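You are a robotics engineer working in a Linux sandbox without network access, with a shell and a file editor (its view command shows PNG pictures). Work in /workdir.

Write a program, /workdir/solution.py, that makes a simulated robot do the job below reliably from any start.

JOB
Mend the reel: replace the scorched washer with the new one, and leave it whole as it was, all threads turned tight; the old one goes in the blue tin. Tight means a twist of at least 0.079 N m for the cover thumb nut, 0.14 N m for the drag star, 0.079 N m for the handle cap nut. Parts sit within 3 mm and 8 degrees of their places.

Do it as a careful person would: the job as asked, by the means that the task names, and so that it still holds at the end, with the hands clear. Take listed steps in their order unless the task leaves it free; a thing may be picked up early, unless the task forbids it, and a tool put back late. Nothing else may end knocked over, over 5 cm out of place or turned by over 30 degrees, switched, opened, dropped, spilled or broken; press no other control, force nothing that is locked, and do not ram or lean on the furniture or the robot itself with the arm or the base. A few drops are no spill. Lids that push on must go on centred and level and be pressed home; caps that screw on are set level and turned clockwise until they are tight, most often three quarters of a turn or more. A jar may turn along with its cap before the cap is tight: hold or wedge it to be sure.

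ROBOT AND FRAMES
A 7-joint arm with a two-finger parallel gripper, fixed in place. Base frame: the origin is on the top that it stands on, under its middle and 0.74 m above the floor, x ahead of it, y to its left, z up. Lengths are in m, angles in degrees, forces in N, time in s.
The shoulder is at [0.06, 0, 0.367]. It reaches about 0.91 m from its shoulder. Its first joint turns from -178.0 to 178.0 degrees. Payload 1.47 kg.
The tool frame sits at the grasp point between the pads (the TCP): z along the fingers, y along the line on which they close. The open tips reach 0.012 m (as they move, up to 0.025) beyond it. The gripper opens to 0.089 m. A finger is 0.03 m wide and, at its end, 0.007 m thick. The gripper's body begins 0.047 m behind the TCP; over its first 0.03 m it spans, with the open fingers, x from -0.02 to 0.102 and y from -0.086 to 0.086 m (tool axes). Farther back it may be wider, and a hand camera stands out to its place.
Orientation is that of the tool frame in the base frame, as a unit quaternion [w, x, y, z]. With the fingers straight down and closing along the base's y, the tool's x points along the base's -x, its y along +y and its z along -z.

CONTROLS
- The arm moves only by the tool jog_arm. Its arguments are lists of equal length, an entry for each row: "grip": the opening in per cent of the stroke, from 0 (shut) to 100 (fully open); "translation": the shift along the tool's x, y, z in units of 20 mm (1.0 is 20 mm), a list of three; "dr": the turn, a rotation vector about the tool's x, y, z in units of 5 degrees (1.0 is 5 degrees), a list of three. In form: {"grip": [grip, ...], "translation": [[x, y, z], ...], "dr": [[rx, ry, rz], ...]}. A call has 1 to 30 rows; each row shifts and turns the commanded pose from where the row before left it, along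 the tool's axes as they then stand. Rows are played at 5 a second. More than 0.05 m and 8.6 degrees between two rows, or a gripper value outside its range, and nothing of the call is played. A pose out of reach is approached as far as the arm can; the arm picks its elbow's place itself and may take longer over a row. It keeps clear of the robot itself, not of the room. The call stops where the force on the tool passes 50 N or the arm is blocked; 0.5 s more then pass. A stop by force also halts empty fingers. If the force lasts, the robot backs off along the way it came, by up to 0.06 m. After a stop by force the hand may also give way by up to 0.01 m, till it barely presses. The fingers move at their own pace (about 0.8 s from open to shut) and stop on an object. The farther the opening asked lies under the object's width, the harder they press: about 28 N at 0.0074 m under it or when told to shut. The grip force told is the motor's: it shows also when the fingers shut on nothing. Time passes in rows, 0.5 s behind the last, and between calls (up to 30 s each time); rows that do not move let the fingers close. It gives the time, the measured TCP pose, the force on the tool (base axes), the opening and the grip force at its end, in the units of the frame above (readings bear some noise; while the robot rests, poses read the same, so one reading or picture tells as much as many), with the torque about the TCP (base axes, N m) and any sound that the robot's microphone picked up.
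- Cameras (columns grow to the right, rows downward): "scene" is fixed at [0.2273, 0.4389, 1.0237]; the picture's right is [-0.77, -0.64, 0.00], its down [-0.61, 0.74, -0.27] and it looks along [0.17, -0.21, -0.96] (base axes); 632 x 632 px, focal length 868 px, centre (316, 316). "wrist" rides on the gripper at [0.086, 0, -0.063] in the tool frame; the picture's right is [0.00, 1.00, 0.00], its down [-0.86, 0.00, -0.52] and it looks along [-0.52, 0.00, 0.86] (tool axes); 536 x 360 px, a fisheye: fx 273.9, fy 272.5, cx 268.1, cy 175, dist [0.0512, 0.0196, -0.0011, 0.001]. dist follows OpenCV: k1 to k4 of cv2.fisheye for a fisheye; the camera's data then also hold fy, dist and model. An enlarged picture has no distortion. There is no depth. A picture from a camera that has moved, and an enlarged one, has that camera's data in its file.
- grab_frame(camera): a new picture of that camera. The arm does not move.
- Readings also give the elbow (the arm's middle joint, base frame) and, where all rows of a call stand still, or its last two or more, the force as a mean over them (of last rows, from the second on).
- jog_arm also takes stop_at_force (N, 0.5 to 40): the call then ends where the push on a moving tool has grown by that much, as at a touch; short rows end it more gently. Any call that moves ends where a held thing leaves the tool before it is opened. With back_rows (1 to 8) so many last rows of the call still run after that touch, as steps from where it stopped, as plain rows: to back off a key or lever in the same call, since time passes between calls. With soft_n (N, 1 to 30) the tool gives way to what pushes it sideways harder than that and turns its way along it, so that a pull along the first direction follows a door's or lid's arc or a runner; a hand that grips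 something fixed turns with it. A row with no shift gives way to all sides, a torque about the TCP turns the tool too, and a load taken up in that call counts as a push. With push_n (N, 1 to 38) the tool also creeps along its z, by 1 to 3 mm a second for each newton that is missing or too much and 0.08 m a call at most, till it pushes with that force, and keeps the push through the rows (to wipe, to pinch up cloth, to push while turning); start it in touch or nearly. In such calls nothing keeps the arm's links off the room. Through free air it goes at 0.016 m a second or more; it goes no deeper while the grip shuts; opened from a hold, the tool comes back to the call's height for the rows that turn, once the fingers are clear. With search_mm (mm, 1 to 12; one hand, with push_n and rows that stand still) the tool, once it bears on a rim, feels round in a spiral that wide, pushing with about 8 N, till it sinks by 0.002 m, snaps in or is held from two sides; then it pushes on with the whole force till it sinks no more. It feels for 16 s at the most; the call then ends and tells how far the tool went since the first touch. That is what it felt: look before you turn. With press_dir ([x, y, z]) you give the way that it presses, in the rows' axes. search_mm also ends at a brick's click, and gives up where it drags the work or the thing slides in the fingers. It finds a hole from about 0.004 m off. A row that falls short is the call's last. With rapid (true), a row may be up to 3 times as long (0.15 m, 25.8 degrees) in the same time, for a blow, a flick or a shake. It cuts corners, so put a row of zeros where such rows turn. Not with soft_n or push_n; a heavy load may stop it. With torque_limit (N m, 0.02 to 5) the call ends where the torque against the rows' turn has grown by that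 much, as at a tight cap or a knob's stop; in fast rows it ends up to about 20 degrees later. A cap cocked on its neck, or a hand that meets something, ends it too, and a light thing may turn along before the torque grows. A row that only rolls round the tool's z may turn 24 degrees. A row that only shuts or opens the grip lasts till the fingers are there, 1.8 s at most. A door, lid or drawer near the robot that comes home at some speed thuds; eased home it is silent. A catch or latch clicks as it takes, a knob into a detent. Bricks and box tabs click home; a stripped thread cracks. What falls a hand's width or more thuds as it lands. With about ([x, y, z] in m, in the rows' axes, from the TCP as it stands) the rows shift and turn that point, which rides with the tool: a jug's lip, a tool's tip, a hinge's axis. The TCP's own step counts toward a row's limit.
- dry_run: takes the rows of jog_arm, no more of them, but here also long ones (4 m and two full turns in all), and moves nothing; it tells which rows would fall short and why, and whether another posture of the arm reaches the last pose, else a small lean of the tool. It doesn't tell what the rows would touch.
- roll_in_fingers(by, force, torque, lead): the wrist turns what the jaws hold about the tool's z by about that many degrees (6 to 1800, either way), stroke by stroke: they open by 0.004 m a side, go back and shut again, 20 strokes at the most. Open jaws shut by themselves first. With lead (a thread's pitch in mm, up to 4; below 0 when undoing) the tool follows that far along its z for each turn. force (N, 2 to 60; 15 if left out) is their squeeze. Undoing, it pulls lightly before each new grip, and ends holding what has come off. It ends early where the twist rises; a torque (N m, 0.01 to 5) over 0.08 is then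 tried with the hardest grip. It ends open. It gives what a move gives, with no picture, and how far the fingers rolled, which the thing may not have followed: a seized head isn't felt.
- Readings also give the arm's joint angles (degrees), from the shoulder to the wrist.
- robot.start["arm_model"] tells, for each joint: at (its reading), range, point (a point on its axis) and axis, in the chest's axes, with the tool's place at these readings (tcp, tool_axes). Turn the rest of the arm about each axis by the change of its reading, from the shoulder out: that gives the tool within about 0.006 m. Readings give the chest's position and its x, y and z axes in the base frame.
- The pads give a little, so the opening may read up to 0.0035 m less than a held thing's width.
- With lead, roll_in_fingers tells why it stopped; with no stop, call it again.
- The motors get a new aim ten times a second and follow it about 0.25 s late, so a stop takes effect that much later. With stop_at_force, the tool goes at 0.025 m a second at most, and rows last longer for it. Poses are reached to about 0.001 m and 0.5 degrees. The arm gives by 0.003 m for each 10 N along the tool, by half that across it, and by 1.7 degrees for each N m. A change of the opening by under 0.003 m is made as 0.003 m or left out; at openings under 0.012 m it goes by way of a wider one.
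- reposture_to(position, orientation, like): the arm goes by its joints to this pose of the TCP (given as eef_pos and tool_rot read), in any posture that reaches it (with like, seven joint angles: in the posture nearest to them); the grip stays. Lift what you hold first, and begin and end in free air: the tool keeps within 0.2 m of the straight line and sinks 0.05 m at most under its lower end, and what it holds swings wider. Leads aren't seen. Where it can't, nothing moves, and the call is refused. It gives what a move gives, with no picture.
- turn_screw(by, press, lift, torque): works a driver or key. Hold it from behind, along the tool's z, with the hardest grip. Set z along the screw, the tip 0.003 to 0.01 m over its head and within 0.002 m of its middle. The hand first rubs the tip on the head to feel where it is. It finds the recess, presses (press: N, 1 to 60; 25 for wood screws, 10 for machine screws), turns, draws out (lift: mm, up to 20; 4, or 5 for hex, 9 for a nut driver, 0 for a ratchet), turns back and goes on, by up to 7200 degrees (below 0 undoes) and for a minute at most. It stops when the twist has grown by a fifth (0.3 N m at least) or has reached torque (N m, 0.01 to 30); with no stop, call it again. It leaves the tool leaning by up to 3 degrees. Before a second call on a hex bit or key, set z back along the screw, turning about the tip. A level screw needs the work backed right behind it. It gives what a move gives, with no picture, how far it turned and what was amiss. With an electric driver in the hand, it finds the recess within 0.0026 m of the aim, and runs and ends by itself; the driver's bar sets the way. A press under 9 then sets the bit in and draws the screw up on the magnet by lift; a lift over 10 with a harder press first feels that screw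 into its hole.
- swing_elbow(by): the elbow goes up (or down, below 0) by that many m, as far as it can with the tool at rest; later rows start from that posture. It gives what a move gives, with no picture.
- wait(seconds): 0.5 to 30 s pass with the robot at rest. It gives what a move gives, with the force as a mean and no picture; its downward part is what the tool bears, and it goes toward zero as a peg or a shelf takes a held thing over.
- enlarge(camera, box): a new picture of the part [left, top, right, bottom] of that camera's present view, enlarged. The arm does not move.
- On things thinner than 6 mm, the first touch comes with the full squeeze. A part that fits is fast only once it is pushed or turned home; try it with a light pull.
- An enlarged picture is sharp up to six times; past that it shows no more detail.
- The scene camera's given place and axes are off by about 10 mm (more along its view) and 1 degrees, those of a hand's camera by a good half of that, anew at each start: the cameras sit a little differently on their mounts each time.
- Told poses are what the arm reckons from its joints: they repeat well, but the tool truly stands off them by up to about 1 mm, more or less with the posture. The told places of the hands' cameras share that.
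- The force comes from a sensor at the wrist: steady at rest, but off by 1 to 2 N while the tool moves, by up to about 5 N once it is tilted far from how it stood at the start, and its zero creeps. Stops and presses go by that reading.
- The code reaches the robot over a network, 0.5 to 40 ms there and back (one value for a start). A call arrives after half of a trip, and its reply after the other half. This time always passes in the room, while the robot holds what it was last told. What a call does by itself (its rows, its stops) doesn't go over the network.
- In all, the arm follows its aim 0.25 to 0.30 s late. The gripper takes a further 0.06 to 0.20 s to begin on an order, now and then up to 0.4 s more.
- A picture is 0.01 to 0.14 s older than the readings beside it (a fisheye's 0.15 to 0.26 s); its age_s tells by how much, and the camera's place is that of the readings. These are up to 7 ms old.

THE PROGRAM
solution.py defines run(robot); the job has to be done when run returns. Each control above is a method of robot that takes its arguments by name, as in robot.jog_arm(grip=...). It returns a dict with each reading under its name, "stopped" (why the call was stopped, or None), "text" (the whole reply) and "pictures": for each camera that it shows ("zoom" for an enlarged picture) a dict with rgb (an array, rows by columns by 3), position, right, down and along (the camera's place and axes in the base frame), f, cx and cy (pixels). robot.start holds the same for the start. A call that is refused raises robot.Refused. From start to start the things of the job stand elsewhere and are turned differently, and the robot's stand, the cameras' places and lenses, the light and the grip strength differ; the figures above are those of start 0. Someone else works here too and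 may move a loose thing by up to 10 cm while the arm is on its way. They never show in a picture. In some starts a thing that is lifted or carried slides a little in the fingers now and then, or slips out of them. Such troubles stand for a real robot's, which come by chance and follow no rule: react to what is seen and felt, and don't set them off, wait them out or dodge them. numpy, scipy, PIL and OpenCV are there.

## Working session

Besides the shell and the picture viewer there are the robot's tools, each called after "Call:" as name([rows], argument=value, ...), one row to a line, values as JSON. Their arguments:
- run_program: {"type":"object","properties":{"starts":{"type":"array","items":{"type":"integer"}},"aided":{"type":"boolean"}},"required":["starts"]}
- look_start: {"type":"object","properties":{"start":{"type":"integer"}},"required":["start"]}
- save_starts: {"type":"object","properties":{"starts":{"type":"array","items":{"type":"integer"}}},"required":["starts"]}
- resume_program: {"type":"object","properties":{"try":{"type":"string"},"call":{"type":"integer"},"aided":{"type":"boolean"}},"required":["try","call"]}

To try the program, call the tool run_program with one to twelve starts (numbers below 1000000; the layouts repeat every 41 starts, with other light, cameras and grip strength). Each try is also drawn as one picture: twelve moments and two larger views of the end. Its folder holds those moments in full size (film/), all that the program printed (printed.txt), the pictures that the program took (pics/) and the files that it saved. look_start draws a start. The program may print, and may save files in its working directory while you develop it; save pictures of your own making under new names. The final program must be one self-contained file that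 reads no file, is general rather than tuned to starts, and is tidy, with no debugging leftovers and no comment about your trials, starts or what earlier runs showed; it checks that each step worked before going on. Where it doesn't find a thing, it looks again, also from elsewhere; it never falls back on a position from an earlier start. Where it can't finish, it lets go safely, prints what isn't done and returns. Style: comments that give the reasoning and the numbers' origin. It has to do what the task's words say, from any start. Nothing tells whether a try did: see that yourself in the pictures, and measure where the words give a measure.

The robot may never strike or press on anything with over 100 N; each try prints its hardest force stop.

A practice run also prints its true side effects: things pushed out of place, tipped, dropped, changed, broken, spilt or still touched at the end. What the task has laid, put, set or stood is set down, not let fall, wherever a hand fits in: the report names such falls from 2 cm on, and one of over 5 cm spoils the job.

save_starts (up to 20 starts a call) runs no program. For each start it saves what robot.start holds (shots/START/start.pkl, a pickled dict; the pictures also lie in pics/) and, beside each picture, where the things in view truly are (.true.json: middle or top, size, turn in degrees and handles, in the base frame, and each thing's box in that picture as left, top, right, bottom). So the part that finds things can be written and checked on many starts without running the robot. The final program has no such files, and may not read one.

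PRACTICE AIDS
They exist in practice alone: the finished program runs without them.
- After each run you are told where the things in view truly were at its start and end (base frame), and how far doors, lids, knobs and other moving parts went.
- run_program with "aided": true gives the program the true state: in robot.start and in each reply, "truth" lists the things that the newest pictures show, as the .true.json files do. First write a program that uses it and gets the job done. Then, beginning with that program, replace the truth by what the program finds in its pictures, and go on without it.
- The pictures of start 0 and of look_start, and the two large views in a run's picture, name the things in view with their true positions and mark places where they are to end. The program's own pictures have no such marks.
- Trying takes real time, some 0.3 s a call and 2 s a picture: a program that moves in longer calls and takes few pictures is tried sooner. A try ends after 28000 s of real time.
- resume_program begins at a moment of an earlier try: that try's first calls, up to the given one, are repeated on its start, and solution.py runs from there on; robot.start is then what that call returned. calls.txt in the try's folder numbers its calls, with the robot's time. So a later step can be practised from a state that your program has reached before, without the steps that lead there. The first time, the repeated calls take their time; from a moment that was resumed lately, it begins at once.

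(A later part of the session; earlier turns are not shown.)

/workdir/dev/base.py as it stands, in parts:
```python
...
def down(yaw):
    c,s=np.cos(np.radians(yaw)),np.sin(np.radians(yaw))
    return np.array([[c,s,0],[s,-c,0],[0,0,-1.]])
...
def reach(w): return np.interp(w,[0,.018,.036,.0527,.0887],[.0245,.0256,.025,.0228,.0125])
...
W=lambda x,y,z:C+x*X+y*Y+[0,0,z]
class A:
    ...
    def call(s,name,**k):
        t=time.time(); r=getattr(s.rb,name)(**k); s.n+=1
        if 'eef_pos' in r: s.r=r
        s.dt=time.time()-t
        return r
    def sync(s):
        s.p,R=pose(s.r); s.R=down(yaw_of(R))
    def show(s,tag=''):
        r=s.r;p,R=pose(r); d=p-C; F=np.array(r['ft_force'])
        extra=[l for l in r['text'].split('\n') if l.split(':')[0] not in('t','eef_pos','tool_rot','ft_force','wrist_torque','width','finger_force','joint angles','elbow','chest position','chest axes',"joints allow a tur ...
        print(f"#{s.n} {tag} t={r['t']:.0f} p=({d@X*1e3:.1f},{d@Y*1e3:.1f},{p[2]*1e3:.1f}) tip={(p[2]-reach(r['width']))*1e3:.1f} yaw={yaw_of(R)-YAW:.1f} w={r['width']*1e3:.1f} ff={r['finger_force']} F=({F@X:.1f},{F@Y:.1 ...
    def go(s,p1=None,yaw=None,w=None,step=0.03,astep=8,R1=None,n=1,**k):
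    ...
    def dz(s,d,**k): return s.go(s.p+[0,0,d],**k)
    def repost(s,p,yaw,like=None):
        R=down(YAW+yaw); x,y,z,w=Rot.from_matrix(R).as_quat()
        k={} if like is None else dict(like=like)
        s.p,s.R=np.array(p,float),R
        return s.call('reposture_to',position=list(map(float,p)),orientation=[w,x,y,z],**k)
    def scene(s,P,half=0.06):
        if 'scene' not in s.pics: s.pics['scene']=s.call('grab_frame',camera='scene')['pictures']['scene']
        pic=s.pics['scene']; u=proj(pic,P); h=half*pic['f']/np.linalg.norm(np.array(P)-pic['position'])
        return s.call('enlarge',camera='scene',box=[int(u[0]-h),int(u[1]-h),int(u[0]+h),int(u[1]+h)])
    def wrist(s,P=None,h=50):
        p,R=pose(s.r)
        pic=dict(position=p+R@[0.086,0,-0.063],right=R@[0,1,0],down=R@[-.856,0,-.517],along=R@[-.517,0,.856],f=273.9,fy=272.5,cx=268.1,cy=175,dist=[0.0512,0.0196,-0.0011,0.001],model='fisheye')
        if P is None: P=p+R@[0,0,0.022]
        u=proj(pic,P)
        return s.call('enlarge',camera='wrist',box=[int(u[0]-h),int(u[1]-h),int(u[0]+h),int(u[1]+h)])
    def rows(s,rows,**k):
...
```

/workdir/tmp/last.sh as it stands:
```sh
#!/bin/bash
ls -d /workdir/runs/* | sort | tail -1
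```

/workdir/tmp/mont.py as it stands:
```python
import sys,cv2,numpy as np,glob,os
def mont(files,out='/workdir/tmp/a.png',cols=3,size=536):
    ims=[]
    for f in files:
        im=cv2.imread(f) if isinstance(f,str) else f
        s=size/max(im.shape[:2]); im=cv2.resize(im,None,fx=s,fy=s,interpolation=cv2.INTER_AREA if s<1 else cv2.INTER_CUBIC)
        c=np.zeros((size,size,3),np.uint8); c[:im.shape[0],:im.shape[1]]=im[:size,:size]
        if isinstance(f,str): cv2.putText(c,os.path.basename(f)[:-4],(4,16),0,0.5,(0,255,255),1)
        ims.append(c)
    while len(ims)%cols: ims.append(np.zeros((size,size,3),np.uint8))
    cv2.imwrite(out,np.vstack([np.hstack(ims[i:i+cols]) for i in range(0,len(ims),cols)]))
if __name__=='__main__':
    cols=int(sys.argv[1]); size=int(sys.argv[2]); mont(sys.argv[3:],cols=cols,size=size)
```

Call:
run_program(starts=[13])

```text
start 13: the program ran to its end; ended at 261 s after 192 calls; force stops 0; side effects: rl cap is still touched; picture: runs/009_start13/film.png
truly, at the start (base frame, m): new washer middle [0.269, -0.283, 0.033], turned 135.0 degrees; reel side cover middle [0.308, -0.484, 0.103], turned 135.0 degrees; drag sleeve middle [0.289, -0.465, 0.112], turned 135.0 degrees; reel handle middle [0.277, -0.453, 0.159], turned 135.0 degrees; cover thumb nut middle [0.349, -0.474, 0.112], turned 135.0 degrees; cover thumb nut middle [0.298, -0.525, 0.112], turned 135.0 degrees; drag star middle [0.289, -0.465, 0.129], turned 135.0 degrees; handle cap nut middle [0.289, -0.465, 0.151], turned 135.0 degrees; tin top [0.177, -0.191, 0.022], turned 135.0 degrees; trolling reel frame middle [0.306, -0.486, 0.086], turned 135.0 degrees; reel project board middle [0.336, -0.456, 0.018], turned 135.0 degrees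; blue tin middle [0.177, -0.191, 0.029], turned 135.0 degrees
truly, at the end (base frame, m): new washer middle [0.269, -0.283, 0.033], turned 135.0 degrees; reel side cover middle [0.307, -0.484, 0.103], turned 136.0 degrees; drag sleeve middle [0.288, -0.465, 0.112], turned 136.0 degrees; reel handle middle [0.276, -0.453, 0.159], turned 135.0 degrees; cover thumb nut middle [0.348, -0.473, 0.112], turned 136.0 degrees; cover thumb nut middle [0.298, -0.525, 0.112], turned 136.0 degrees; drag star middle [0.288, -0.465, 0.129], turned 136.0 degrees; handle cap nut middle [0.287, -0.466, 0.179], turned 171.0 degrees; tin top [0.177, -0.191, 0.022], turned 135.0 degrees; trolling reel frame middle [0.306, -0.486, 0.086], turned 136.0 degrees; reel project board middle [0.336, -0.456, 0.018], turned 135.0 degrees; reel leaflet middle [0.069, -0.637, 0.133], turned 122.0 degrees; blue tin middle [0.177, -0.191, 0.029], turned 135.0 degrees; flasher project board middle [0.244, -0.548, -0.163], turned 135.0 degrees
#3 down t=7 p=(27.3,0.4,172.1) tip=146.7 yaw=-19.9 w=24.0 ff=0.0 F=(-0.1,-0.1,-0.3) Tz=0.0 
#5 break t=9 p=(27.2,-0.1,172.1) tip=146.6 yaw=-19.0 w=15.9 ff=17.9 F=(0.0,0.1,0.0) Tz=-0.03 
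#6 break t=10 p=(27.3,-0.1,172.1) tip=146.6 yaw=-18.0 w=15.9 ff=18.2 F=(-0.4,0.2,-0.2) Tz=-0.02 
#7 break t=11 p=(27.3,-0.1,172.1) tip=146.6 yaw=-17.0 w=15.9 ff=17.8 F=(-0.4,-0.3,0.1) Tz=-0.02 
#8 break t=12 p=(27.3,-0.1,172.1) tip=146.6 yaw=-15.9 w=15.9 ff=17.2 F=(-0.2,-0.4,0.1) Tz=-0.02 
#9 break t=12 p=(27.3,-0.1,172.1) tip=146.6 yaw=-15.1 w=15.9 ff=17.4 F=(-0.4,0.0,0.0) Tz=-0.02 
#10 break t=13 p=(27.3,-0.1,172.1) tip=146.6 yaw=-14.1 w=15.9 ff=17.9 F=(-0.1,-0.1,-0.1) Tz=-0.02 
#11 break t=14 p=(27.2,-0.2,172.1) tip=146.6 yaw=-13.2 w=15.9 ff=18.0 F=(-0.5,-0.1,0.0) Tz=-0.02 
#12 break t=14 p=(27.2,-0.2,172.1) tip=146.6 yaw=-12.1 w=15.9 ff=17.6 F=(-0.6,0.1,-0.1) Tz=-0.02 
#15 stroke 0 f0=1.0 t=19 p=(27.4,-0.7,172.0) tip=146.5 yaw=20.0 w=15.9 ff=17.4 F=(-0.1,-1.0,-4.4) Tz=0.02 
#26 free? 3 t=33 p=(27.1,-0.6,172.7) tip=147.3 yaw=19.9 w=15.2 ff=16.3 F=(-2.6,-0.4,-7.0) Tz=-0.01 
#45 stroke 9 f0=-0.3 t=60 p=(26.6,-1.0,173.4) tip=147.9 yaw=20.2 w=15.9 ff=17.6 F=(-3.7,-0.7,-2.4) Tz=0.01 
#50 free? 10 t=65 p=(27.2,-0.6,173.2) tip=147.7 yaw=19.7 w=15.6 ff=18.0 F=(-1.5,-0.6,-7.9) Tz=-0.01 
#75 stroke 18 f0=0.5 t=101 p=(26.7,-0.7,173.9) tip=148.4 yaw=19.8 w=15.9 ff=18.0 F=(-2.7,-0.7,-2.3) Tz=-0.01 
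#80 free? 19 t=106 p=(26.9,-0.7,174.6) tip=149.1 yaw=20.0 w=15.6 ff=18.2 F=(-3.5,-0.4,-3.2) Tz=-0.02 
#88 free? 21 t=118 p=(27.1,-0.5,175.4) tip=150.0 yaw=20.0 w=15.2 ff=16.5 F=(0.3,-1.8,-3.8) Tz=0.01 
#107 stroke 27 f0=0.0 t=144 p=(26.9,-0.4,174.8) tip=149.3 yaw=20.0 w=15.9 ff=17.6 F=(-3.3,-0.4,-2.1) Tz=0.01 
#135 stroke 36 f0=2.3 t=184 p=(26.7,-0.6,176.2) tip=150.7 yaw=20.0 w=15.9 ff=17.2 F=(-3.4,-0.7,-2.0) Tz=0.0 
#163 stroke 45 f0=3.4 t=223 p=(27.1,-0.6,177.2) tip=151.7 yaw=20.2 w=15.9 ff=18.1 F=(-1.3,-0.1,-1.8) Tz=0.01 
#189 free? 53 t=259 p=(26.9,-0.6,180.6) tip=155.1 yaw=19.9 w=15.9 ff=17.7 F=(-0.1,-0.4,-0.2) Tz=0.0 
#190 lifted t=261 p=(27.2,0.4,201.4) tip=175.9 yaw=19.9 w=15.9 ff=17.9 F=(0.1,-0.1,-0.1) Tz=-0.01
```

```bash
cd /workdir; L=$(tmp/last.sh); python3 tmp/mont.py 4 400 $L/pics/*zoom.png
```

```text
(no output)
```

View /workdir/tmp/a.png

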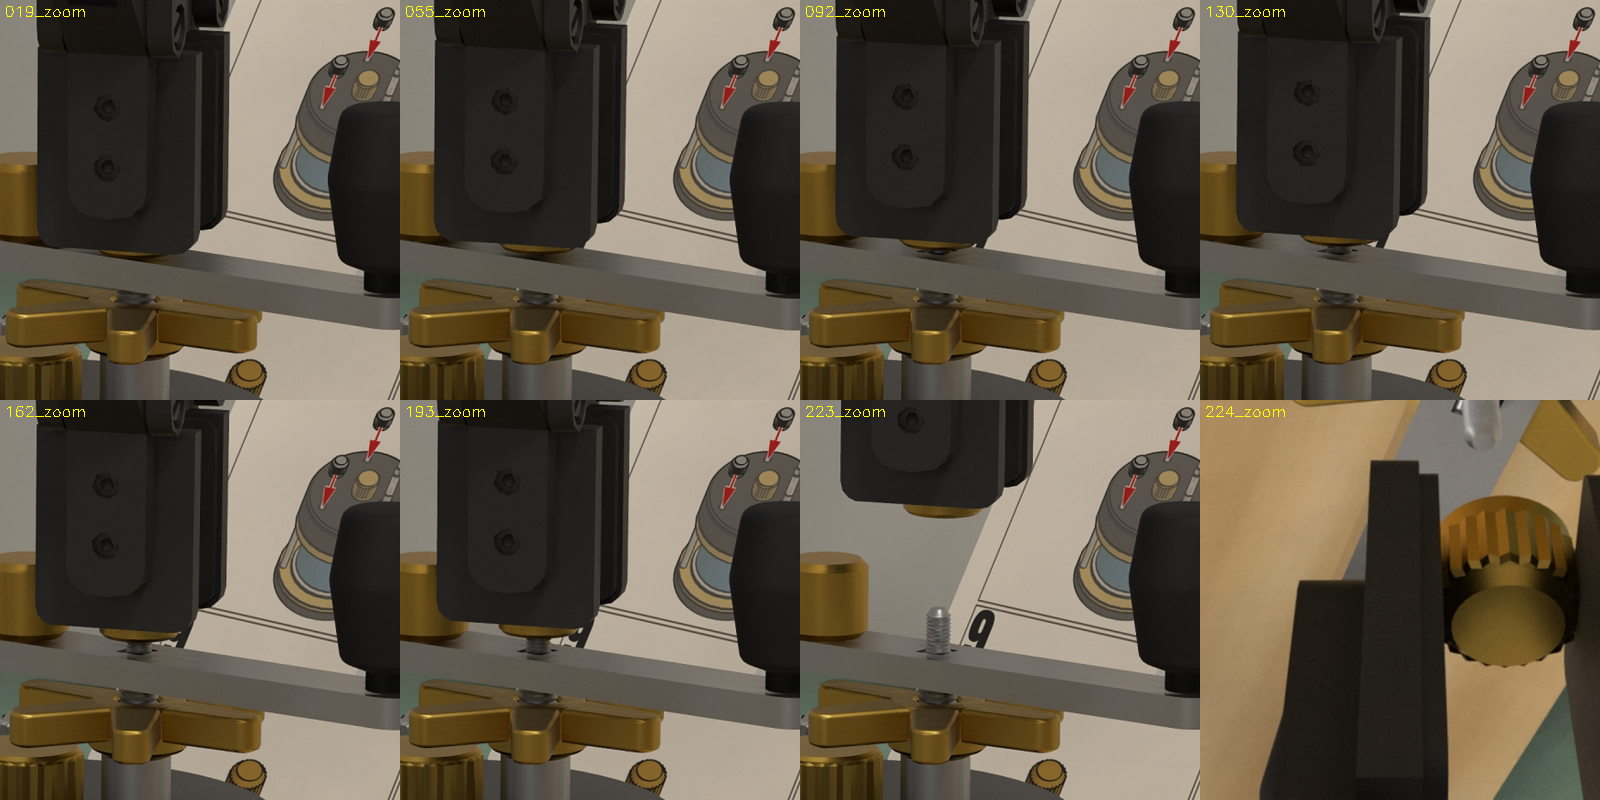

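```bash
cd /workdir; ls runs; tail -4 runs/009_start13/calls.txt; cat runs/009_start13/pics/223_zoom.json
```

```text
002_start1
005_start39
006_start39
007_start39
008_start13
009_start13
189 258.6 s jog_arm
190 260.6 s jog_arm
191 260.6 s enlarge
192 260.6 s enlarge
{"position": [0.4764, 0.4534, 0.3447], "right": [-0.9768, 0.2142, 0.0], "down": [0.042, 0.1915, -0.9806], "along": [-0.2101, -0.9578, -0.196], "f": 7516.5, "cx": 372.3, "cy": 337.6, "age_s": 0.088}
```

```bash
cd /workdir; cat >> dev/base.py <<'E'
    def park(s,x,y,below,wopen,zs=0.215):
        s.go(np.array([*s.p[:2],zs])); s.go(W(x,y,zs),0)
        z=0.018+below+reach(s.r['width'])
        s.go(W(x,y,z+0.008))
        s.go(W(x,y,z-0.004),step=0.001,stop_at_force=2); s.show('set'); s.wrist(h=60)
        s.go(w=wopen); s.dz(0.03,step=0.005); s.wrist(W(x,y,0.025),h=60); s.go(W(x,y,zs))
    def unscrew(s,wc,wo,lo,hi,pitch,nmax,tag):
        n=int(np.ceil((hi-lo)/22)); d=(hi-lo)/n
        for i in range(nmax):
            if i: s.rows([(wo,0,0)]+[(wo,0,-d)]*n)
            s.rows([(wc,0,0)]+[(wc,pitch*d/360,d)]*n); f0=s.r['ft_force'][2]; s.show(f'{tag} {i}')
            s.rows([(wc,0.001,0),(wc,0,0),(wc,0,0)]); f=s.r['ft_force'][2]
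            if f>-1.5:
                s.rows([(wc,0.0015,0),(wc,0,0),(wc,0,0)]); f=s.r['ft_force'][2]
                if f>-1.5: print('free after',(i+1)*(hi-lo)/360,f); return
                s.rows([(wc,-0.0015,0)])
            s.rows([(wc,-0.001,0)])
E
cat > dev/e5.py <<'E'
def run(robot):
    a=A(robot); a.sync(); a.grip=0.010/0.000888
    a.park(0.06,-0.14,0.002,0.026)
    # handle
    a.go(W(0.027,0,0.215),0,w=0.026); a.wrist(W(0.027,0,0.144),h=45); a.go(W(0.027,0,0.185)); a.wrist(W(0.027,0,0.144),h=45)
    a.go(W(0.027,0,0.138+0.0255),step=0.004,stop_at_force=4); a.show('down')
    a.go(w=0.008); a.show('grip'); a.wrist(h=60)
    for i in range(4): a.dz(0.002,n=2); a.show('lift')
    a.dz(0.016,step=0.002); a.show('lift'); a.wrist(h=60); a.scene(W(0.035,0,0.16),0.06)
    a.park(-0.10,-0.14,0.0,0.026)
    # star
    a.go(W(0.027,0,0.215),0,w=0.068); a.wrist(W(0.027,0,0.134),h=70); a.scene(W(0.027,0,0.135),0.035)
    a.go(yaw=-90)
    a.go(W(0.027,0,0.126+0.0222),step=0.004,stop_at_force=4); a.show('down')
    a.go(w=0.048); a.show('grip'); a.wrist(h=90)
    for i in range(6): a.rows([(0.048,0,1)]); a.show('break')
    a.rows([(0.048,0,-6)])
    a.unscrew(0.048,0.066,-90,90,0.001,30,'star')
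    a.scene(W(0.027,0,0.135),0.035)
    a.dz(0.03,step=0.002); a.show('lift'); a.wrist(h=90); a.scene(W(0.027,0,0.135),0.035)
E
cat dev/base.py dev/e5.py > solution.py
```

```text
(no output)
```

Call:
resume_program(try="runs/009_start13", call=190)

```text
start 13: the program ran to its end; ended at 415 s after 108 calls; force stops 0; side effects: rl star is still touched; picture: runs/010_start13/film.png
truly, at the start (base frame, m): new washer middle [0.269, -0.283, 0.033], turned 135.0 degrees; reel side cover middle [0.308, -0.484, 0.103], turned 135.0 degrees; drag sleeve middle [0.289, -0.465, 0.112], turned 135.0 degrees; reel handle middle [0.277, -0.453, 0.159], turned 135.0 degrees; cover thumb nut middle [0.349, -0.474, 0.112], turned 135.0 degrees; cover thumb nut middle [0.298, -0.525, 0.112], turned 135.0 degrees; drag star middle [0.289, -0.465, 0.129], turned 135.0 degrees; handle cap nut middle [0.289, -0.465, 0.151], turned 135.0 degrees; tin top [0.177, -0.191, 0.022], turned 135.0 degrees; trolling reel frame middle [0.306, -0.486, 0.086], turned 135.0 degrees; reel project board middle [0.336, -0.456, 0.018], turned 135.0 degrees; blue tin middle [0.177, -0.191, 0.029], turned 135.0 degrees
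truly, at the end (base frame, m): new washer middle [0.269, -0.283, 0.033], turned 135.0 degrees; reel side cover middle [0.308, -0.483, 0.103], turned 138.0 degrees; drag sleeve middle [0.288, -0.466, 0.112], turned 138.0 degrees; reel handle middle [0.465, -0.445, 0.039], turned 135.0 degrees; cover thumb nut middle [0.348, -0.472, 0.112], turned 138.0 degrees; cover thumb nut middle [0.3, -0.525, 0.112], turned 138.0 degrees; drag star middle [0.289, -0.464, 0.169], turned 139.0 degrees; handle cap nut middle [0.364, -0.343, 0.025], turned 151.0 degrees; tin top [0.177, -0.191, 0.022], turned 135.0 degrees; trolling reel frame middle [0.307, -0.485, 0.086], turned 138.0 degrees; reel project board middle [0.336, -0.456, 0.018], turned 135.0 degrees; reel leaflet middle [0.069, -0.637, 0.133], turned 122.0 degrees; blue tin middle [0.177, -0.191, 0.029], turned 135.0 degrees; flasher project board middle [0.244, -0.548, -0.163], turned 135.0 degrees
7.9,0.4,171.7) tip=146.3 yaw=-0.2 w=15.2 ff=17.5 F=(-0.2,-0.4,-0.2) Tz=0.0 
#21 lift t=283 p=(27.6,0.1,187.4) tip=162.0 yaw=-0.2 w=15.2 ff=17.1 F=(-0.2,0.2,-0.5) Tz=-0.01 
#28 set t=290 p=(-100.3,-138.7,43.7) tip=18.3 yaw=-0.2 w=15.2 ff=17.6 F=(-0.4,0.0,-0.1) Tz=-0.01 stopped in row 10: the force on the tool changed by as much as was asked; the commanded pose now lies on the row's line, as far along as the tool got
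#38 down t=303 p=(27.6,-1.2,148.4) tip=130.1 yaw=-90.0 w=68.4 ff=0.1 F=(0.3,0.1,0.0) Tz=0.0 
#39 grip t=305 p=(28.1,-1.1,148.5) tip=126.6 yaw=-90.0 w=56.0 ff=27.5 F=(0.4,-0.1,0.2) Tz=0.0 mean force: [-0.52, 0.63, 0.47]
#41 break t=306 p=(28.1,-0.5,148.5) tip=126.6 yaw=-89.4 w=56.0 ff=27.4 F=(0.1,0.4,0.2) Tz=-0.18 
#42 break t=306 p=(27.9,-0.4,148.5) tip=126.6 yaw=-88.6 w=56.0 ff=27.2 F=(0.0,0.7,0.3) Tz=-0.15 
#43 break t=307 p=(27.9,-0.1,148.5) tip=126.6 yaw=-87.4 w=56.0 ff=27.4 F=(-0.1,1.1,0.5) Tz=-0.16 
#44 break t=308 p=(27.8,-0.1,148.5) tip=126.6 yaw=-86.5 w=56.0 ff=26.9 F=(-0.3,1.1,0.8) Tz=-0.13 
#45 break t=309 p=(27.9,-0.2,148.8) tip=126.9 yaw=-85.6 w=56.0 ff=27.1 F=(-1.8,2.3,0.4) Tz=-0.25 
#46 break t=309 p=(27.9,-0.2,148.8) tip=126.9 yaw=-84.4 w=56.0 ff=27.1 F=(-2.3,1.8,0.0) Tz=-0.25 
#48 star 0 t=313 p=(28.1,1.1,149.7) tip=127.8 yaw=90.0 w=56.0 ff=27.1 F=(-0.2,4.6,0.1) Tz=-0.03 
#52 star 1 t=321 p=(28.1,2.7,150.4) tip=128.5 yaw=90.0 w=56.0 ff=27.1 F=(-0.4,3.8,0.3) Tz=-0.03 
#58 star 2 t=331 p=(27.9,1.9,151.2) tip=129.3 yaw=89.8 w=56.0 ff=27.3 F=(0.2,3.3,0.2) Tz=-0.03 
#62 star 3 t=338 p=(28.0,3.0,153.0) tip=131.1 yaw=89.6 w=56.0 ff=27.1 F=(-0.1,4.7,0.5) Tz=-0.03 
#68 star 4 t=349 p=(28.1,1.5,153.4) tip=131.5 yaw=90.1 w=56.0 ff=27.4 F=(0.6,3.5,0.5) Tz=-0.04 
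#74 star 5 t=358 p=(27.8,1.3,154.1) tip=132.2 yaw=89.9 w=56.0 ff=27.4 F=(0.1,3.0,0.3) Tz=-0.03 
#78 star 6 t=366 p=(28.3,1.3,155.7) tip=133.8 yaw=90.3 w=56.0 ff=27.4 F=(-1.1,2.6,0.2) Tz=-0.04 
#82 star 7 t=374 p=(28.1,1.0,156.5) tip=134.6 yaw=90.0 w=56.0 ff=27.2 F=(-0.1,3.3,0.3) Tz=-0.03 
#88 star 8 t=384 p=(28.2,1.3,156.6) tip=134.7 yaw=89.9 w=56.0 ff=27.5 F=(-0.9,3.6,0.3) Tz=-0.03 
#94 star 9 t=394 p=(28.1,0.9,158.0) tip=136.1 yaw=90.0 w=56.0 ff=27.5 F=(0.2,3.0,0.0) Tz=-0.03 
#98 star 10 t=401 p=(28.2,0.6,158.6) tip=136.7 yaw=90.0 w=56.0 ff=26.9 F=(1.3,2.9,0.3) Tz=-0.01 
#102 star 11 t=409 p=(27.6,0.1,160.1) tip=138.2 yaw=90.2 w=56.0 ff=27.6 F=(1.4,2.8,-0.1) Tz=0.0 
free after 6.0 -0.7
#106 lift t=415 p=(28.1,-1.3,192.2) tip=170.3 yaw=90.0 w=56.0 ff=27.1 F=(-0.1,0.1,-0.1) Tz=0.0
```

```bash
cd /workdir; L=$(tmp/last.sh); echo $L; python3 tmp/mont.py 5 380 $L/pics/*zoom.png
```

```text
/workdir/runs/010_start13
```

View /workdir/tmp/a.png

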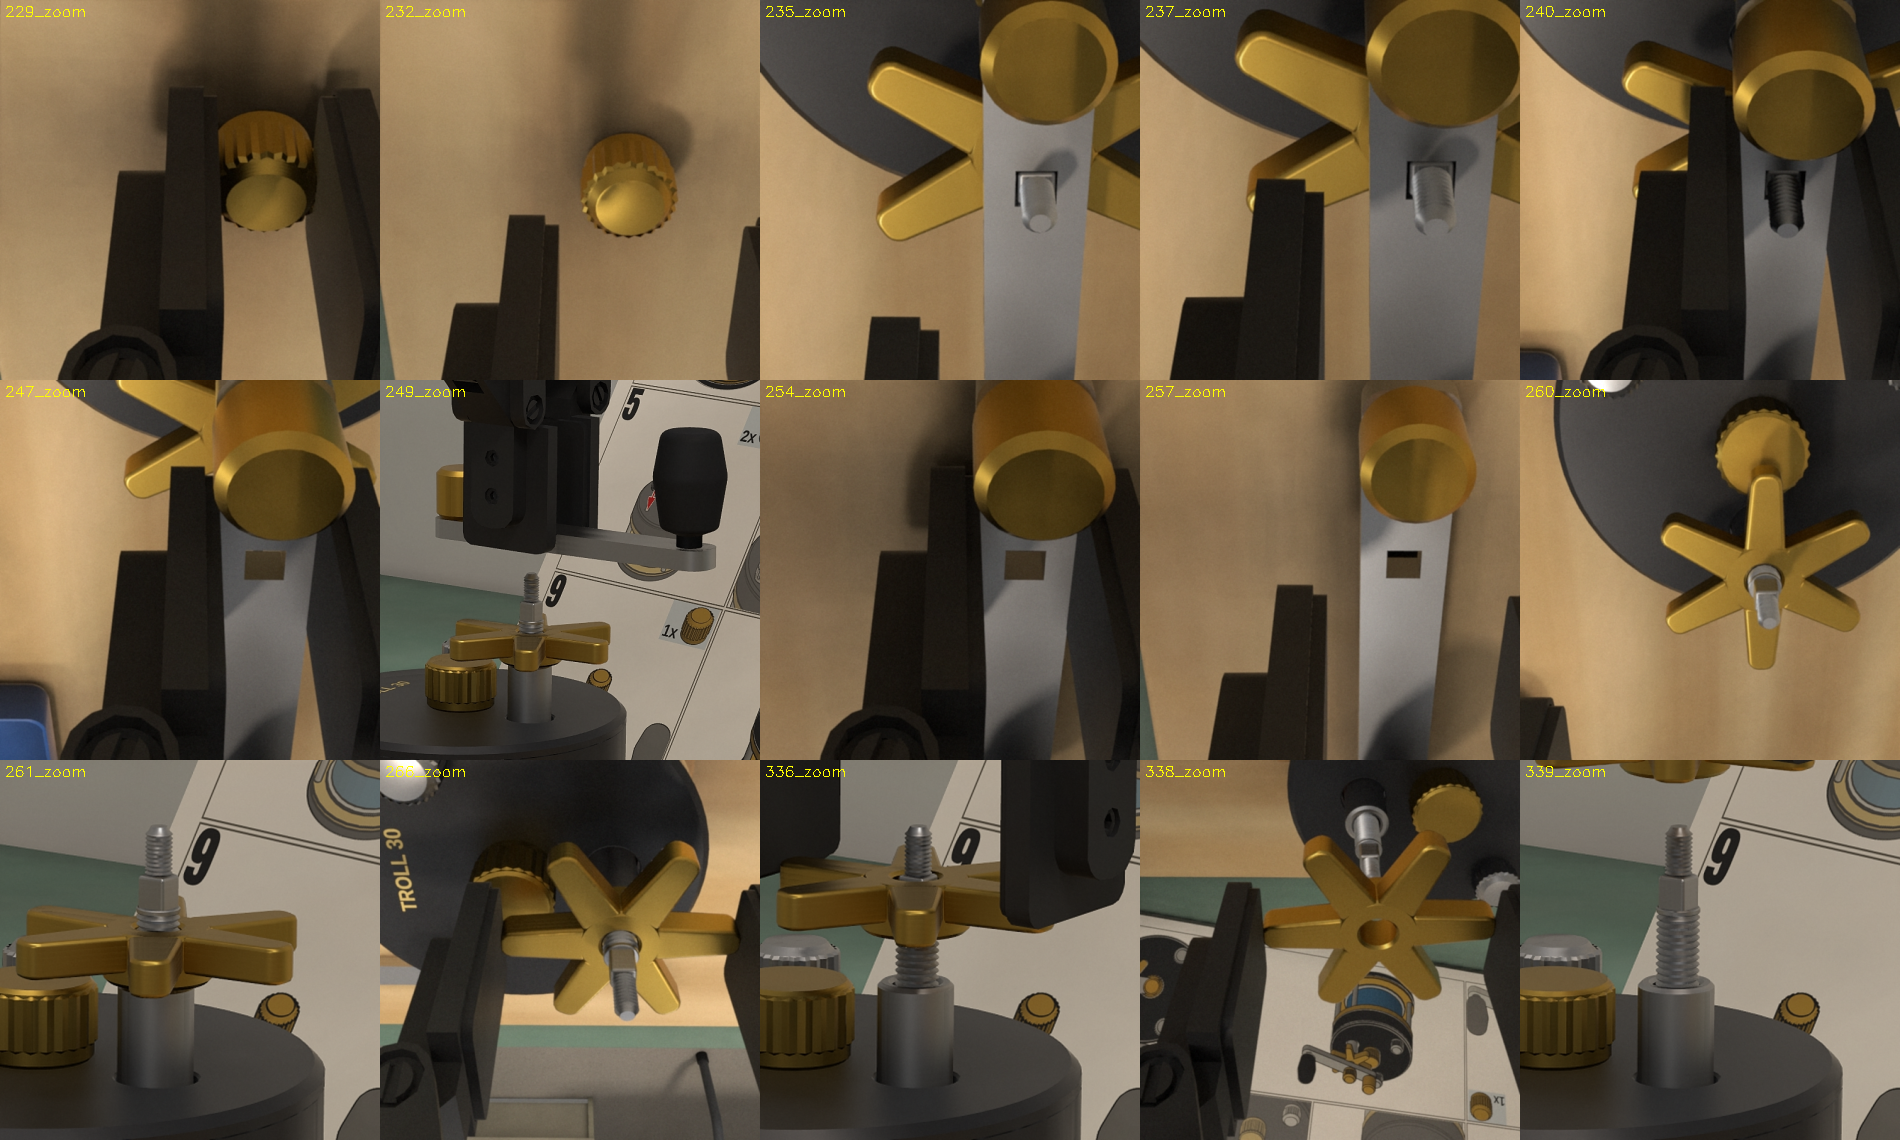

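```bash
cd /workdir; cat > dev/e6.py <<'E'
def run(robot):
    global C,X,Y,YAW
    th={t['name']:t for t in robot.start['truth']}
    t=th['reel side cover']; C=np.array([*t['centre'][:2],0]); y=np.radians(t['yaw']); X=np.array([np.cos(y),np.sin(y),0]); Y=np.array([-X[1],X[0],0]); YAW=(t['yaw'])%360-180
    a=A(robot); t0=time.time()
    def view(P,yaw,dist,ang,h,side=0):
        R=down(YAW+yaw); cam=P+[0,0,dist]+R[:,0]*dist*np.tan(np.radians(ang))+R[:,1]*side
        a.go(cam-R@[0.086,0,-0.063],yaw,step=0.04,astep=8); a.wrist(P,h=h)
    a.repost(W(0.1,-0.03,0.33),0); a.call('grab_frame',camera='wrist'); a.call('grab_frame',camera='scene'); print(a.r['joint angles'])
    P=W(0,0,0.106)
    for yaw,dist,ang,h in ((0,0.22,14,80),(0,0.17,30,95),(90,0.17,30,95),(90,0.22,14,80),(-80,0.22,14,80),(-80,0.17,30,95)):
        view(P,yaw,dist,ang,h)
    a.go(W(0.17,-0.115,0.23),0)
    P=W(0.17,-0.115,0.036)
    for yaw,dist,ang,h,side in ((0,0.22,6,45,0),(0,0.22,35,45,0),(0,0.22,25,45,0.04),(0,0.13,8,50,0),(0,0.12,36,50,0),(80,0.12,36,50,0),(80,0.13,8,50,0)):
        view(P,yaw,dist,ang,h,side)
    print(time.time()-t0)
E
cat dev/base.py dev/e6.py > solution.py
```

```text
(no output)
```

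Call:
run_program(starts=[13,0,15,16,24,29,37,8], aided=true)

```text
start 13: the program ran to its end; ended at 31 s after 30 calls; force stops 0; side effects: none; picture: runs/011_start13/film.png
truly, at the start (base frame, m): new washer middle [0.269, -0.283, 0.033], turned 135.0 degrees; reel side cover middle [0.308, -0.484, 0.103], turned 135.0 degrees; drag sleeve middle [0.289, -0.465, 0.112], turned 135.0 degrees; reel handle middle [0.277, -0.453, 0.159], turned 135.0 degrees; cover thumb nut middle [0.349, -0.474, 0.112], turned 135.0 degrees; cover thumb nut middle [0.298, -0.525, 0.112], turned 135.0 degrees; drag star middle [0.289, -0.465, 0.129], turned 135.0 degrees; handle cap nut middle [0.289, -0.465, 0.151], turned 135.0 degrees; tin top [0.177, -0.191, 0.022], turned 135.0 degrees; trolling reel frame middle [0.306, -0.486, 0.086], turned 135.0 degrees; reel project board middle [0.336, -0.456, 0.018], turned 135.0 degrees; blue tin middle [0.177, -0.191, 0.029], turned 135.0 degrees
truly, at the end (base frame, m): new washer middle [0.269, -0.283, 0.033], turned 135.0 degrees; reel side cover middle [0.308, -0.484, 0.103], turned 135.0 degrees; drag sleeve middle [0.289, -0.465, 0.112], turned 135.0 degrees; reel handle middle [0.277, -0.453, 0.159], turned 135.0 degrees; cover thumb nut middle [0.349, -0.474, 0.112], turned 135.0 degrees; drag star middle [0.289, -0.465, 0.129], turned 135.0 degrees; handle cap nut middle [0.289, -0.465, 0.151], turned 135.0 degrees; tin top [0.177, -0.191, 0.022], turned 135.0 degrees; blue tin middle [0.177, -0.191, 0.029], turned 135.0 degrees; trolling reel frame middle [0.306, -0.486, 0.086], turned 135.0 degrees; reel project board middle [0.336, -0.456, 0.018], turned 135.0 degrees; reel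 leaflet middle [0.069, -0.637, 0.133], turned 122.0 degrees; flasher project board middle [0.244, -0.548, -0.163], turned 135.0 degrees; blue fishing t-shirt middle [-0.222, -0.28, 0.035], its own corners (two of the hem, then the upper outer ends) [[-0.168, -0.34, 0.002], [-0.235, -0.3, 0.001], [-0.164, -0.199, 0.001], [-0.231, -0.375, 0.003]], the middle of its top edge [-0.25, -0.178, 0.002], 17% lying open
[-43.0, -5.9, -19.5, 122.6, -2.2, 63.1, -16.5]
32.746588945388794

start 0: the program ran to its end; ended at 28 s after 30 calls; force stops 0; side effects: none; picture: runs/011_start0/film.png
truly, at the start (base frame, m): new washer middle [0.283, 0.269, 0.033], turned -135.0 degrees; reel side cover middle [0.484, 0.307, 0.103], turned -135.0 degrees; drag sleeve middle [0.465, 0.288, 0.112], turned -135.0 degrees; reel handle middle [0.453, 0.276, 0.159], turned -135.0 degrees; cover thumb nut middle [0.475, 0.348, 0.112], turned -135.0 degrees; cover thumb nut middle [0.525, 0.298, 0.112], turned -135.0 degrees; drag star middle [0.465, 0.288, 0.129], turned -135.0 degrees; handle cap nut middle [0.465, 0.288, 0.151], turned -135.0 degrees; tin top [0.191, 0.177, 0.022], turned -135.0 degrees; blue tin middle [0.191, 0.177, 0.029], turned -135.0 degrees
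truly, at the end (base frame, m): new washer middle [0.283, 0.269, 0.033], turned -135.0 degrees; reel side cover middle [0.484, 0.307, 0.103], turned -135.0 degrees; drag sleeve middle [0.465, 0.288, 0.112], turned -135.0 degrees; reel handle middle [0.453, 0.276, 0.159], turned -135.0 degrees; cover thumb nut middle [0.475, 0.348, 0.112], turned -135.0 degrees; cover thumb nut middle [0.525, 0.298, 0.112], turned -135.0 degrees; drag star middle [0.465, 0.288, 0.129], turned -135.0 degrees; handle cap nut middle [0.465, 0.288, 0.151], turned -135.0 degrees; tin top [0.191, 0.177, 0.022], turned -135.0 degrees; blue tin middle [0.191, 0.177, 0.029], turned -135.0 degrees; trolling reel frame middle [0.486, 0.306, 0.086], turned -135.0 degrees; reel project board middle [0.456, 0.336, 0.018], turned -135.0 degrees; reel leaflet middle [0.641, 0.067, 0.133], turned -146.0 degrees; blue fishing t-shirt middle [0.28, -0.222, 0.035], its own corners (two of the hem, then the upper outer ends) [[0.34, -0.168, 0.002], [0.299, -0.235, 0.001], [0.199, -0.164, 0.001], [0.375, -0.231, 0.003]], the middle of its top edge [0.178, -0.25, 0.002], 17% lying open
[22.0, -9.6, 14.8, 126.5, 2.9, 62.9, -9.4]
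30.603026628494263

start 15: the program ran to its end; ended at 29 s after 30 calls; force stops 0; side effects: none; picture: runs/011_start15/film.png
truly, at the start (base frame, m): new washer middle [0.01, 0.39, 0.033], turned -90.0 degrees; reel side cover middle [0.125, 0.56, 0.103], turned -90.0 degrees; drag sleeve middle [0.125, 0.533, 0.112], turned -90.0 degrees; reel handle middle [0.125, 0.516, 0.159], turned -90.0 degrees; cover thumb nut middle [0.089, 0.582, 0.112], turned -90.0 degrees; cover thumb nut middle [0.161, 0.582, 0.112], turned -90.0 degrees; drag star middle [0.125, 0.533, 0.129], turned -90.0 degrees; handle cap nut middle [0.125, 0.533, 0.151], turned -90.0 degrees; tin top [0.01, 0.26, 0.022], turned -90.0 degrees; blue tin middle [0.01, 0.26, 0.029], turned -90.0 degrees; trolling reel frame middle [0.127, 0.56, 0.086], turned -90.0 degrees; reel project board middle [0.085, 0.56, 0.018], turned -90.0 degrees
truly, at the end (base frame, m): new washer middle [0.01, 0.39, 0.033], turned -90.0 degrees; reel side cover middle [0.125, 0.56, 0.103], turned -90.0 degrees; drag sleeve middle [0.125, 0.533, 0.112], turned -90.0 degrees; reel handle middle [0.125, 0.516, 0.159], turned -90.0 degrees; cover thumb nut middle [0.089, 0.582, 0.112], turned -90.0 degrees; cover thumb nut middle [0.161, 0.582, 0.112], turned -90.0 degrees; drag star middle [0.125, 0.533, 0.129], turned -90.0 degrees; handle cap nut middle [0.125, 0.533, 0.151], turned -90.0 degrees; tin top [0.01, 0.26, 0.022], turned -90.0 degrees; blue tin middle [0.01, 0.26, 0.029], turned -90.0 degrees; trolling reel frame middle [0.127, 0.56, 0.086], turned -90.0 degrees; reel project board middle [0.085, 0.56, 0.018], turned -90.0 degrees; reel leaflet middle [0.396,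 0.477, 0.133], turned -91.0 degrees; blue fishing t-shirt middle [0.355, 0.041, 0.035], its own corners (two of the hem, then the upper outer ends) [[0.36, 0.122, 0.002], [0.378, 0.046, 0.001], [0.257, 0.025, 0.001], [0.428, 0.102, 0.003]], the middle of its top edge [0.302, -0.051, 0.002], 17% lying open
[76.9, -1.4, 8.6, 118.0, 0.4, 63.6, -4.6]
30.671651363372803

start 16: the program ran to its end; ended at 29 s after 30 calls; force stops 0; side effects: none; picture: runs/011_start16/film.png
truly, at the start (base frame, m): new washer middle [0.39, -0.01, 0.033], turned 180.0 degrees; reel side cover middle [0.56, -0.125, 0.103], turned 180.0 degrees; drag sleeve middle [0.533, -0.125, 0.112], turned -180.0 degrees; reel handle middle [0.516, -0.125, 0.159], turned 180.0 degrees; cover thumb nut middle [0.582, -0.089, 0.112], turned 180.0 degrees; cover thumb nut middle [0.582, -0.161, 0.112], turned 180.0 degrees; drag star middle [0.533, -0.125, 0.129], turned 180.0 degrees; handle cap nut middle [0.533, -0.125, 0.151], turned 180.0 degrees; tin top [0.337, 0.064, 0.022], turned -2.0 degrees; trolling reel frame middle [0.56, -0.127, 0.086], turned 180.0 degrees; reel project board middle [0.56, -0.085, 0.018], turned 180.0 degrees; blue tin middle [0.337, 0.064, 0.029], turned -2.0 degrees; reel leaflet middle [0.603, -0.405, 0.133], turned 168.0 degrees
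truly, at the end (base frame, m): new washer middle [0.39, -0.01, 0.033], turned 180.0 degrees; reel side cover middle [0.56, -0.125, 0.103], turned 180.0 degrees; drag sleeve middle [0.533, -0.125, 0.112], turned -180.0 degrees; reel handle middle [0.516, -0.125, 0.159], turned 180.0 degrees; cover thumb nut middle [0.582, -0.089, 0.112], turned 180.0 degrees; drag star middle [0.533, -0.125, 0.129], turned 180.0 degrees; handle cap nut middle [0.533, -0.125, 0.151], turned 180.0 degrees; tin top [0.337, 0.064, 0.022], turned -2.0 degrees; blue tin middle [0.337, 0.064, 0.029], turned -2.0 degrees; trolling reel frame middle [0.56, -0.127, 0.086], turned 180.0 degrees; reel project board middle [0.56, -0.085, 0.018], turned 180.0 degrees; reel leaflet middle [0.603, -0.405, 0.133], turned 168.0 degrees; blue fishing t-shirt middle [0.041, -0.355, 0.035], its own corners (two of the hem, then the upper outer ends) [[0.122, -0.36, 0.002], [0.046, -0.378, 0.001], [0.025, -0.257, 0.001], [0.102, -0.428, 0.003]], the middle of its top edge [-0.051, -0.302, 0.002], 17% lying open
[11.8, -12.4, -23.6, 128.5, -5.5, 62.8, -8.8]
32.39082431793213

start 24: the program ran to its end; ended at 27 s after 30 calls; force stops 0; side effects: none; picture: runs/011_start24/film.png
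truly, at the start (base frame, m): new washer middle [0.283, 0.269, 0.033], turned -135.0 degrees; reel side cover middle [0.484, 0.307, 0.103], turned -135.0 degrees; drag sleeve middle [0.465, 0.288, 0.112], turned -135.0 degrees; reel handle middle [0.453, 0.276, 0.159], turned -135.0 degrees; cover thumb nut middle [0.475, 0.348, 0.112], turned -135.0 degrees; cover thumb nut middle [0.525, 0.298, 0.112], turned -135.0 degrees; drag star middle [0.465, 0.288, 0.129], turned -135.0 degrees; handle cap nut middle [0.465, 0.288, 0.151], turned -135.0 degrees; tin top [0.191, 0.177, 0.022], turned -135.0 degrees; trolling reel frame middle [0.486, 0.306, 0.086], turned -135.0 degrees; reel project board middle [0.456, 0.336, 0.018], turned -135.0 degrees; blue tin middle [0.191, 0.177, 0.029], turned -135.0 degrees
truly, at the end (base frame, m): new washer middle [0.283, 0.269, 0.033], turned -135.0 degrees; reel side cover middle [0.484, 0.307, 0.103], turned -135.0 degrees; drag sleeve middle [0.465, 0.288, 0.112], turned -135.0 degrees; reel handle middle [0.453, 0.276, 0.159], turned -135.0 degrees; cover thumb nut middle [0.475, 0.348, 0.112], turned -135.0 degrees; cover thumb nut middle [0.525, 0.298, 0.112], turned -135.0 degrees; drag star middle [0.465, 0.288, 0.129], turned -135.0 degrees; handle cap nut middle [0.465, 0.288, 0.151], turned -135.0 degrees; tin top [0.191, 0.177, 0.022], turned -135.0 degrees; blue tin middle [0.191, 0.177, 0.029], turned -135.0 degrees; trolling reel frame middle [0.486, 0.306, 0.086], turned -135.0 degrees; reel project board middle [0.456, 0.336, 0.018], turned -135.0 degrees; reel leaflet middle [0.742, 0.175, 0.133], turned -134.0 degrees; blue fishing t-shirt middle [0.28, -0.222, 0.035], its own corners (two of the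 hem, then the upper outer ends) [[0.34, -0.168, 0.002], [0.299, -0.235, 0.001], [0.199, -0.164, 0.001], [0.375, -0.231, 0.003]], the middle of its top edge [0.178, -0.25, 0.002], 17% lying open
[20.7, -9.9, 16.1, 126.8, 3.3, 62.7, -9.8]
32.178664684295654

start 29: the program ran to its end; ended at 30 s after 30 calls; force stops 0; side effects: none; picture: runs/011_start29/film.png
truly, at the start (base frame, m): new washer middle [0.269, -0.283, 0.033], turned 135.0 degrees; reel side cover middle [0.308, -0.484, 0.103], turned 135.0 degrees; drag sleeve middle [0.289, -0.465, 0.112], turned 135.0 degrees; reel handle middle [0.277, -0.453, 0.159], turned 135.0 degrees; cover thumb nut middle [0.349, -0.474, 0.112], turned 135.0 degrees; cover thumb nut middle [0.298, -0.525, 0.112], turned 135.0 degrees; drag star middle [0.289, -0.465, 0.129], turned 135.0 degrees; handle cap nut middle [0.289, -0.465, 0.151], turned 135.0 degrees; tin top [0.177, -0.191, 0.022], turned 135.0 degrees; blue tin middle [0.177, -0.191, 0.029], turned 135.0 degrees; trolling reel frame middle [0.306, -0.486, 0.086], turned 135.0 degrees; reel project board middle [0.336, -0.456, 0.018], turned 135.0 degrees
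truly, at the end (base frame, m): new washer middle [0.269, -0.283, 0.033], turned 135.0 degrees; reel side cover middle [0.308, -0.484, 0.103], turned 135.0 degrees; drag sleeve middle [0.289, -0.465, 0.112], turned 135.0 degrees; reel handle middle [0.277, -0.453, 0.159], turned 135.0 degrees; cover thumb nut middle [0.349, -0.474, 0.112], turned 135.0 degrees; cover thumb nut middle [0.298, -0.525, 0.112], turned 135.0 degrees; drag star middle [0.289, -0.465, 0.129], turned 135.0 degrees; handle cap nut middle [0.289, -0.465, 0.151], turned 135.0 degrees; tin top [0.177, -0.191, 0.022], turned 135.0 degrees; blue tin middle [0.177, -0.191, 0.029], turned 135.0 degrees; trolling reel frame middle [0.306, -0.486, 0.086], turned 135.0 degrees; reel project board middle [0.336, -0.456, 0.018], turned 135.0 degrees; reel leaflet middle [0.132, -0.71, 0.133], turned 133.0 degrees; blue fishing t-shirt middle [-0.222, -0.28, 0.035], its own corners (two of the hem, then the upper outer ends) [[-0.168, -0.34, 0.002], [-0.235, -0.3, 0.001], [-0.164, -0.199, 0.001], [-0.231, -0.375, 0.003]], the middle of its top edge [-0.25, -0.178, 0.002], 17% lying open
[-46.0, -6.1, -16.6, 123.0, -1.9, 62.6, -16.7]
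33.52003335952759

start 37: the program ran to its end; ended at 28 s after 30 calls; force stops 0; side effects: none; picture: runs/011_start37/film.png
truly, at the start (base frame, m): new washer middle [0.34, 0.09, 0.033], turned 180.0 degrees; reel side cover middle [0.51, -0.025, 0.103], turned 180.0 degrees; drag sleeve middle [0.483, -0.025, 0.112], turned -180.0 degrees; reel handle middle [0.466, -0.025, 0.159], turned 180.0 degrees; cover thumb nut middle [0.532, 0.011, 0.112], turned 180.0 degrees; cover thumb nut middle [0.532, -0.061, 0.112], turned 180.0 degrees; drag star middle [0.483, -0.025, 0.129], turned 180.0 degrees; handle cap nut middle [0.483, -0.025, 0.151], turned 180.0 degrees; tin top [0.21, 0.09, 0.022], turned -180.0 degrees; trolling reel frame middle [0.51, -0.027, 0.086], turned 180.0 degrees; blue tin middle [0.21, 0.09, 0.029], turned -180.0 degrees; reel project board middle [0.51, 0.015, 0.018], turned -180.0 degrees
truly, at the end (base frame, m): new washer middle [0.34, 0.09, 0.033], turned 180.0 degrees; reel side cover middle [0.51, -0.025, 0.103], turned 180.0 degrees; drag sleeve middle [0.483, -0.025, 0.112], turned -180.0 degrees; reel handle middle [0.466, -0.025, 0.159], turned 180.0 degrees; cover thumb nut middle [0.532, 0.011, 0.112], turned 180.0 degrees; cover thumb nut middle [0.532, -0.061, 0.112], turned 180.0 degrees; drag star middle [0.483, -0.025, 0.129], turned 180.0 degrees; handle cap nut middle [0.483, -0.025, 0.151], turned 180.0 degrees; tin top [0.21, 0.09, 0.022], turned -180.0 degrees; blue tin middle [0.21, 0.09, 0.029], turned -180.0 degrees; trolling reel frame middle [0.51, -0.027, 0.086], turned 180.0 degrees; reel project board middle [0.51, 0.015, 0.018], turned -180.0 degrees; reel leaflet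 middle [0.588, -0.282, 0.133], turned 171.0 degrees; blue fishing t-shirt middle [-0.009, -0.255, 0.035], its own corners (two of the hem, then the upper outer ends) [[0.072, -0.26, 0.002], [-0.004, -0.278, 0.001], [-0.025, -0.157, 0.001], [0.052, -0.328, 0.003]], the middle of its top edge [-0.101, -0.202, 0.002], 17% lying open
[-49.7, -33.6, 43.4, 138.4, 24.1, 69.0, -20.6]
30.46018624305725

start 8: the program ran to its end; ended at 27 s after 30 calls; force stops 0; side effects: none; picture: runs/011_start8/film.png
truly, at the start (base frame, m): new washer middle [0.248, 0.304, 0.033], turned -135.0 degrees; reel side cover middle [0.449, 0.343, 0.103], turned -135.0 degrees; drag sleeve middle [0.43, 0.324, 0.112], turned -135.0 degrees; reel handle middle [0.418, 0.312, 0.159], turned -135.0 degrees; cover thumb nut middle [0.439, 0.384, 0.112], turned -135.0 degrees; cover thumb nut middle [0.49, 0.333, 0.112], turned -135.0 degrees; drag star middle [0.43, 0.324, 0.129], turned -135.0 degrees; handle cap nut middle [0.43, 0.324, 0.151], turned -135.0 degrees; tin top [0.156, 0.212, 0.022], turned -135.0 degrees; trolling reel frame middle [0.45, 0.341, 0.086], turned -135.0 degrees; reel project board middle [0.421, 0.371, 0.018], turned -135.0 degrees; blue tin middle [0.156, 0.212, 0.029], turned -135.0 degrees
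truly, at the end (base frame, m): new washer middle [0.248, 0.304, 0.033], turned -135.0 degrees; reel side cover middle [0.449, 0.343, 0.103], turned -135.0 degrees; drag sleeve middle [0.43, 0.324, 0.112], turned -135.0 degrees; reel handle middle [0.418, 0.312, 0.159], turned -135.0 degrees; cover thumb nut middle [0.439, 0.384, 0.112], turned -135.0 degrees; cover thumb nut middle [0.49, 0.333, 0.112], turned -135.0 degrees; drag star middle [0.43, 0.324, 0.129], turned -135.0 degrees; handle cap nut middle [0.43, 0.324, 0.151], turned -135.0 degrees; tin top [0.156, 0.212, 0.022], turned -135.0 degrees; blue tin middle [0.156, 0.212, 0.029], turned -135.0 degrees; trolling reel frame middle [0.45, 0.341, 0.086], turned -135.0 degrees; reel project board middle [0.421, 0.371, 0.018], turned -135.0 degrees; reel leaflet middle [0.704, 0.212, 0.133], turned -140.0 degrees; blue fishing t-shirt middle [0.245, -0.187, 0.035], its own corners (two of the hem, then the upper outer ends) [[0.305, -0.133, 0.002], [0.264, -0.199, 0.001], [0.164, -0.129, 0.001], [0.339, -0.196, 0.003]], the middle of its top edge [0.142, -0.215, 0.002], 17% lying open
[26.2, -10.5, 17.3, 127.3, 3.7, 62.6, -3.3]
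30.330730199813843
```

```bash
cd /workdir; ls -ld --time-style=full-iso runs/* | tail -8; python3 tmp/mont.py 5 380 runs/*_start15/pics/0*[0-9]_{zoom,wrist}.png
```

```text
drwxr-xr-x 4 agent agent 4096 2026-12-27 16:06:17.928216000 +0000 runs/011_start0
drwxr-xr-x 4 agent agent 4096 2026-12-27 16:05:50.764217220 +0000 runs/011_start13
drwxr-xr-x 4 agent agent 4096 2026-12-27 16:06:15.960216088 +0000 runs/011_start15
drwxr-xr-x 4 agent agent 4096 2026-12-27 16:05:50.788217219 +0000 runs/011_start16
drwxr-xr-x 4 agent agent 4096 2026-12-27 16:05:54.824217038 +0000 runs/011_start24
drwxr-xr-x 4 agent agent 4096 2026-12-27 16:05:56.348216969 +0000 runs/011_start29
drwxr-xr-x 4 agent agent 4096 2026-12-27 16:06:22.524215794 +0000 runs/011_start37
drwxr-xr-x 4 agent agent 4096 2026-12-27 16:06:14.896216136 +0000 runs/011_start8
```

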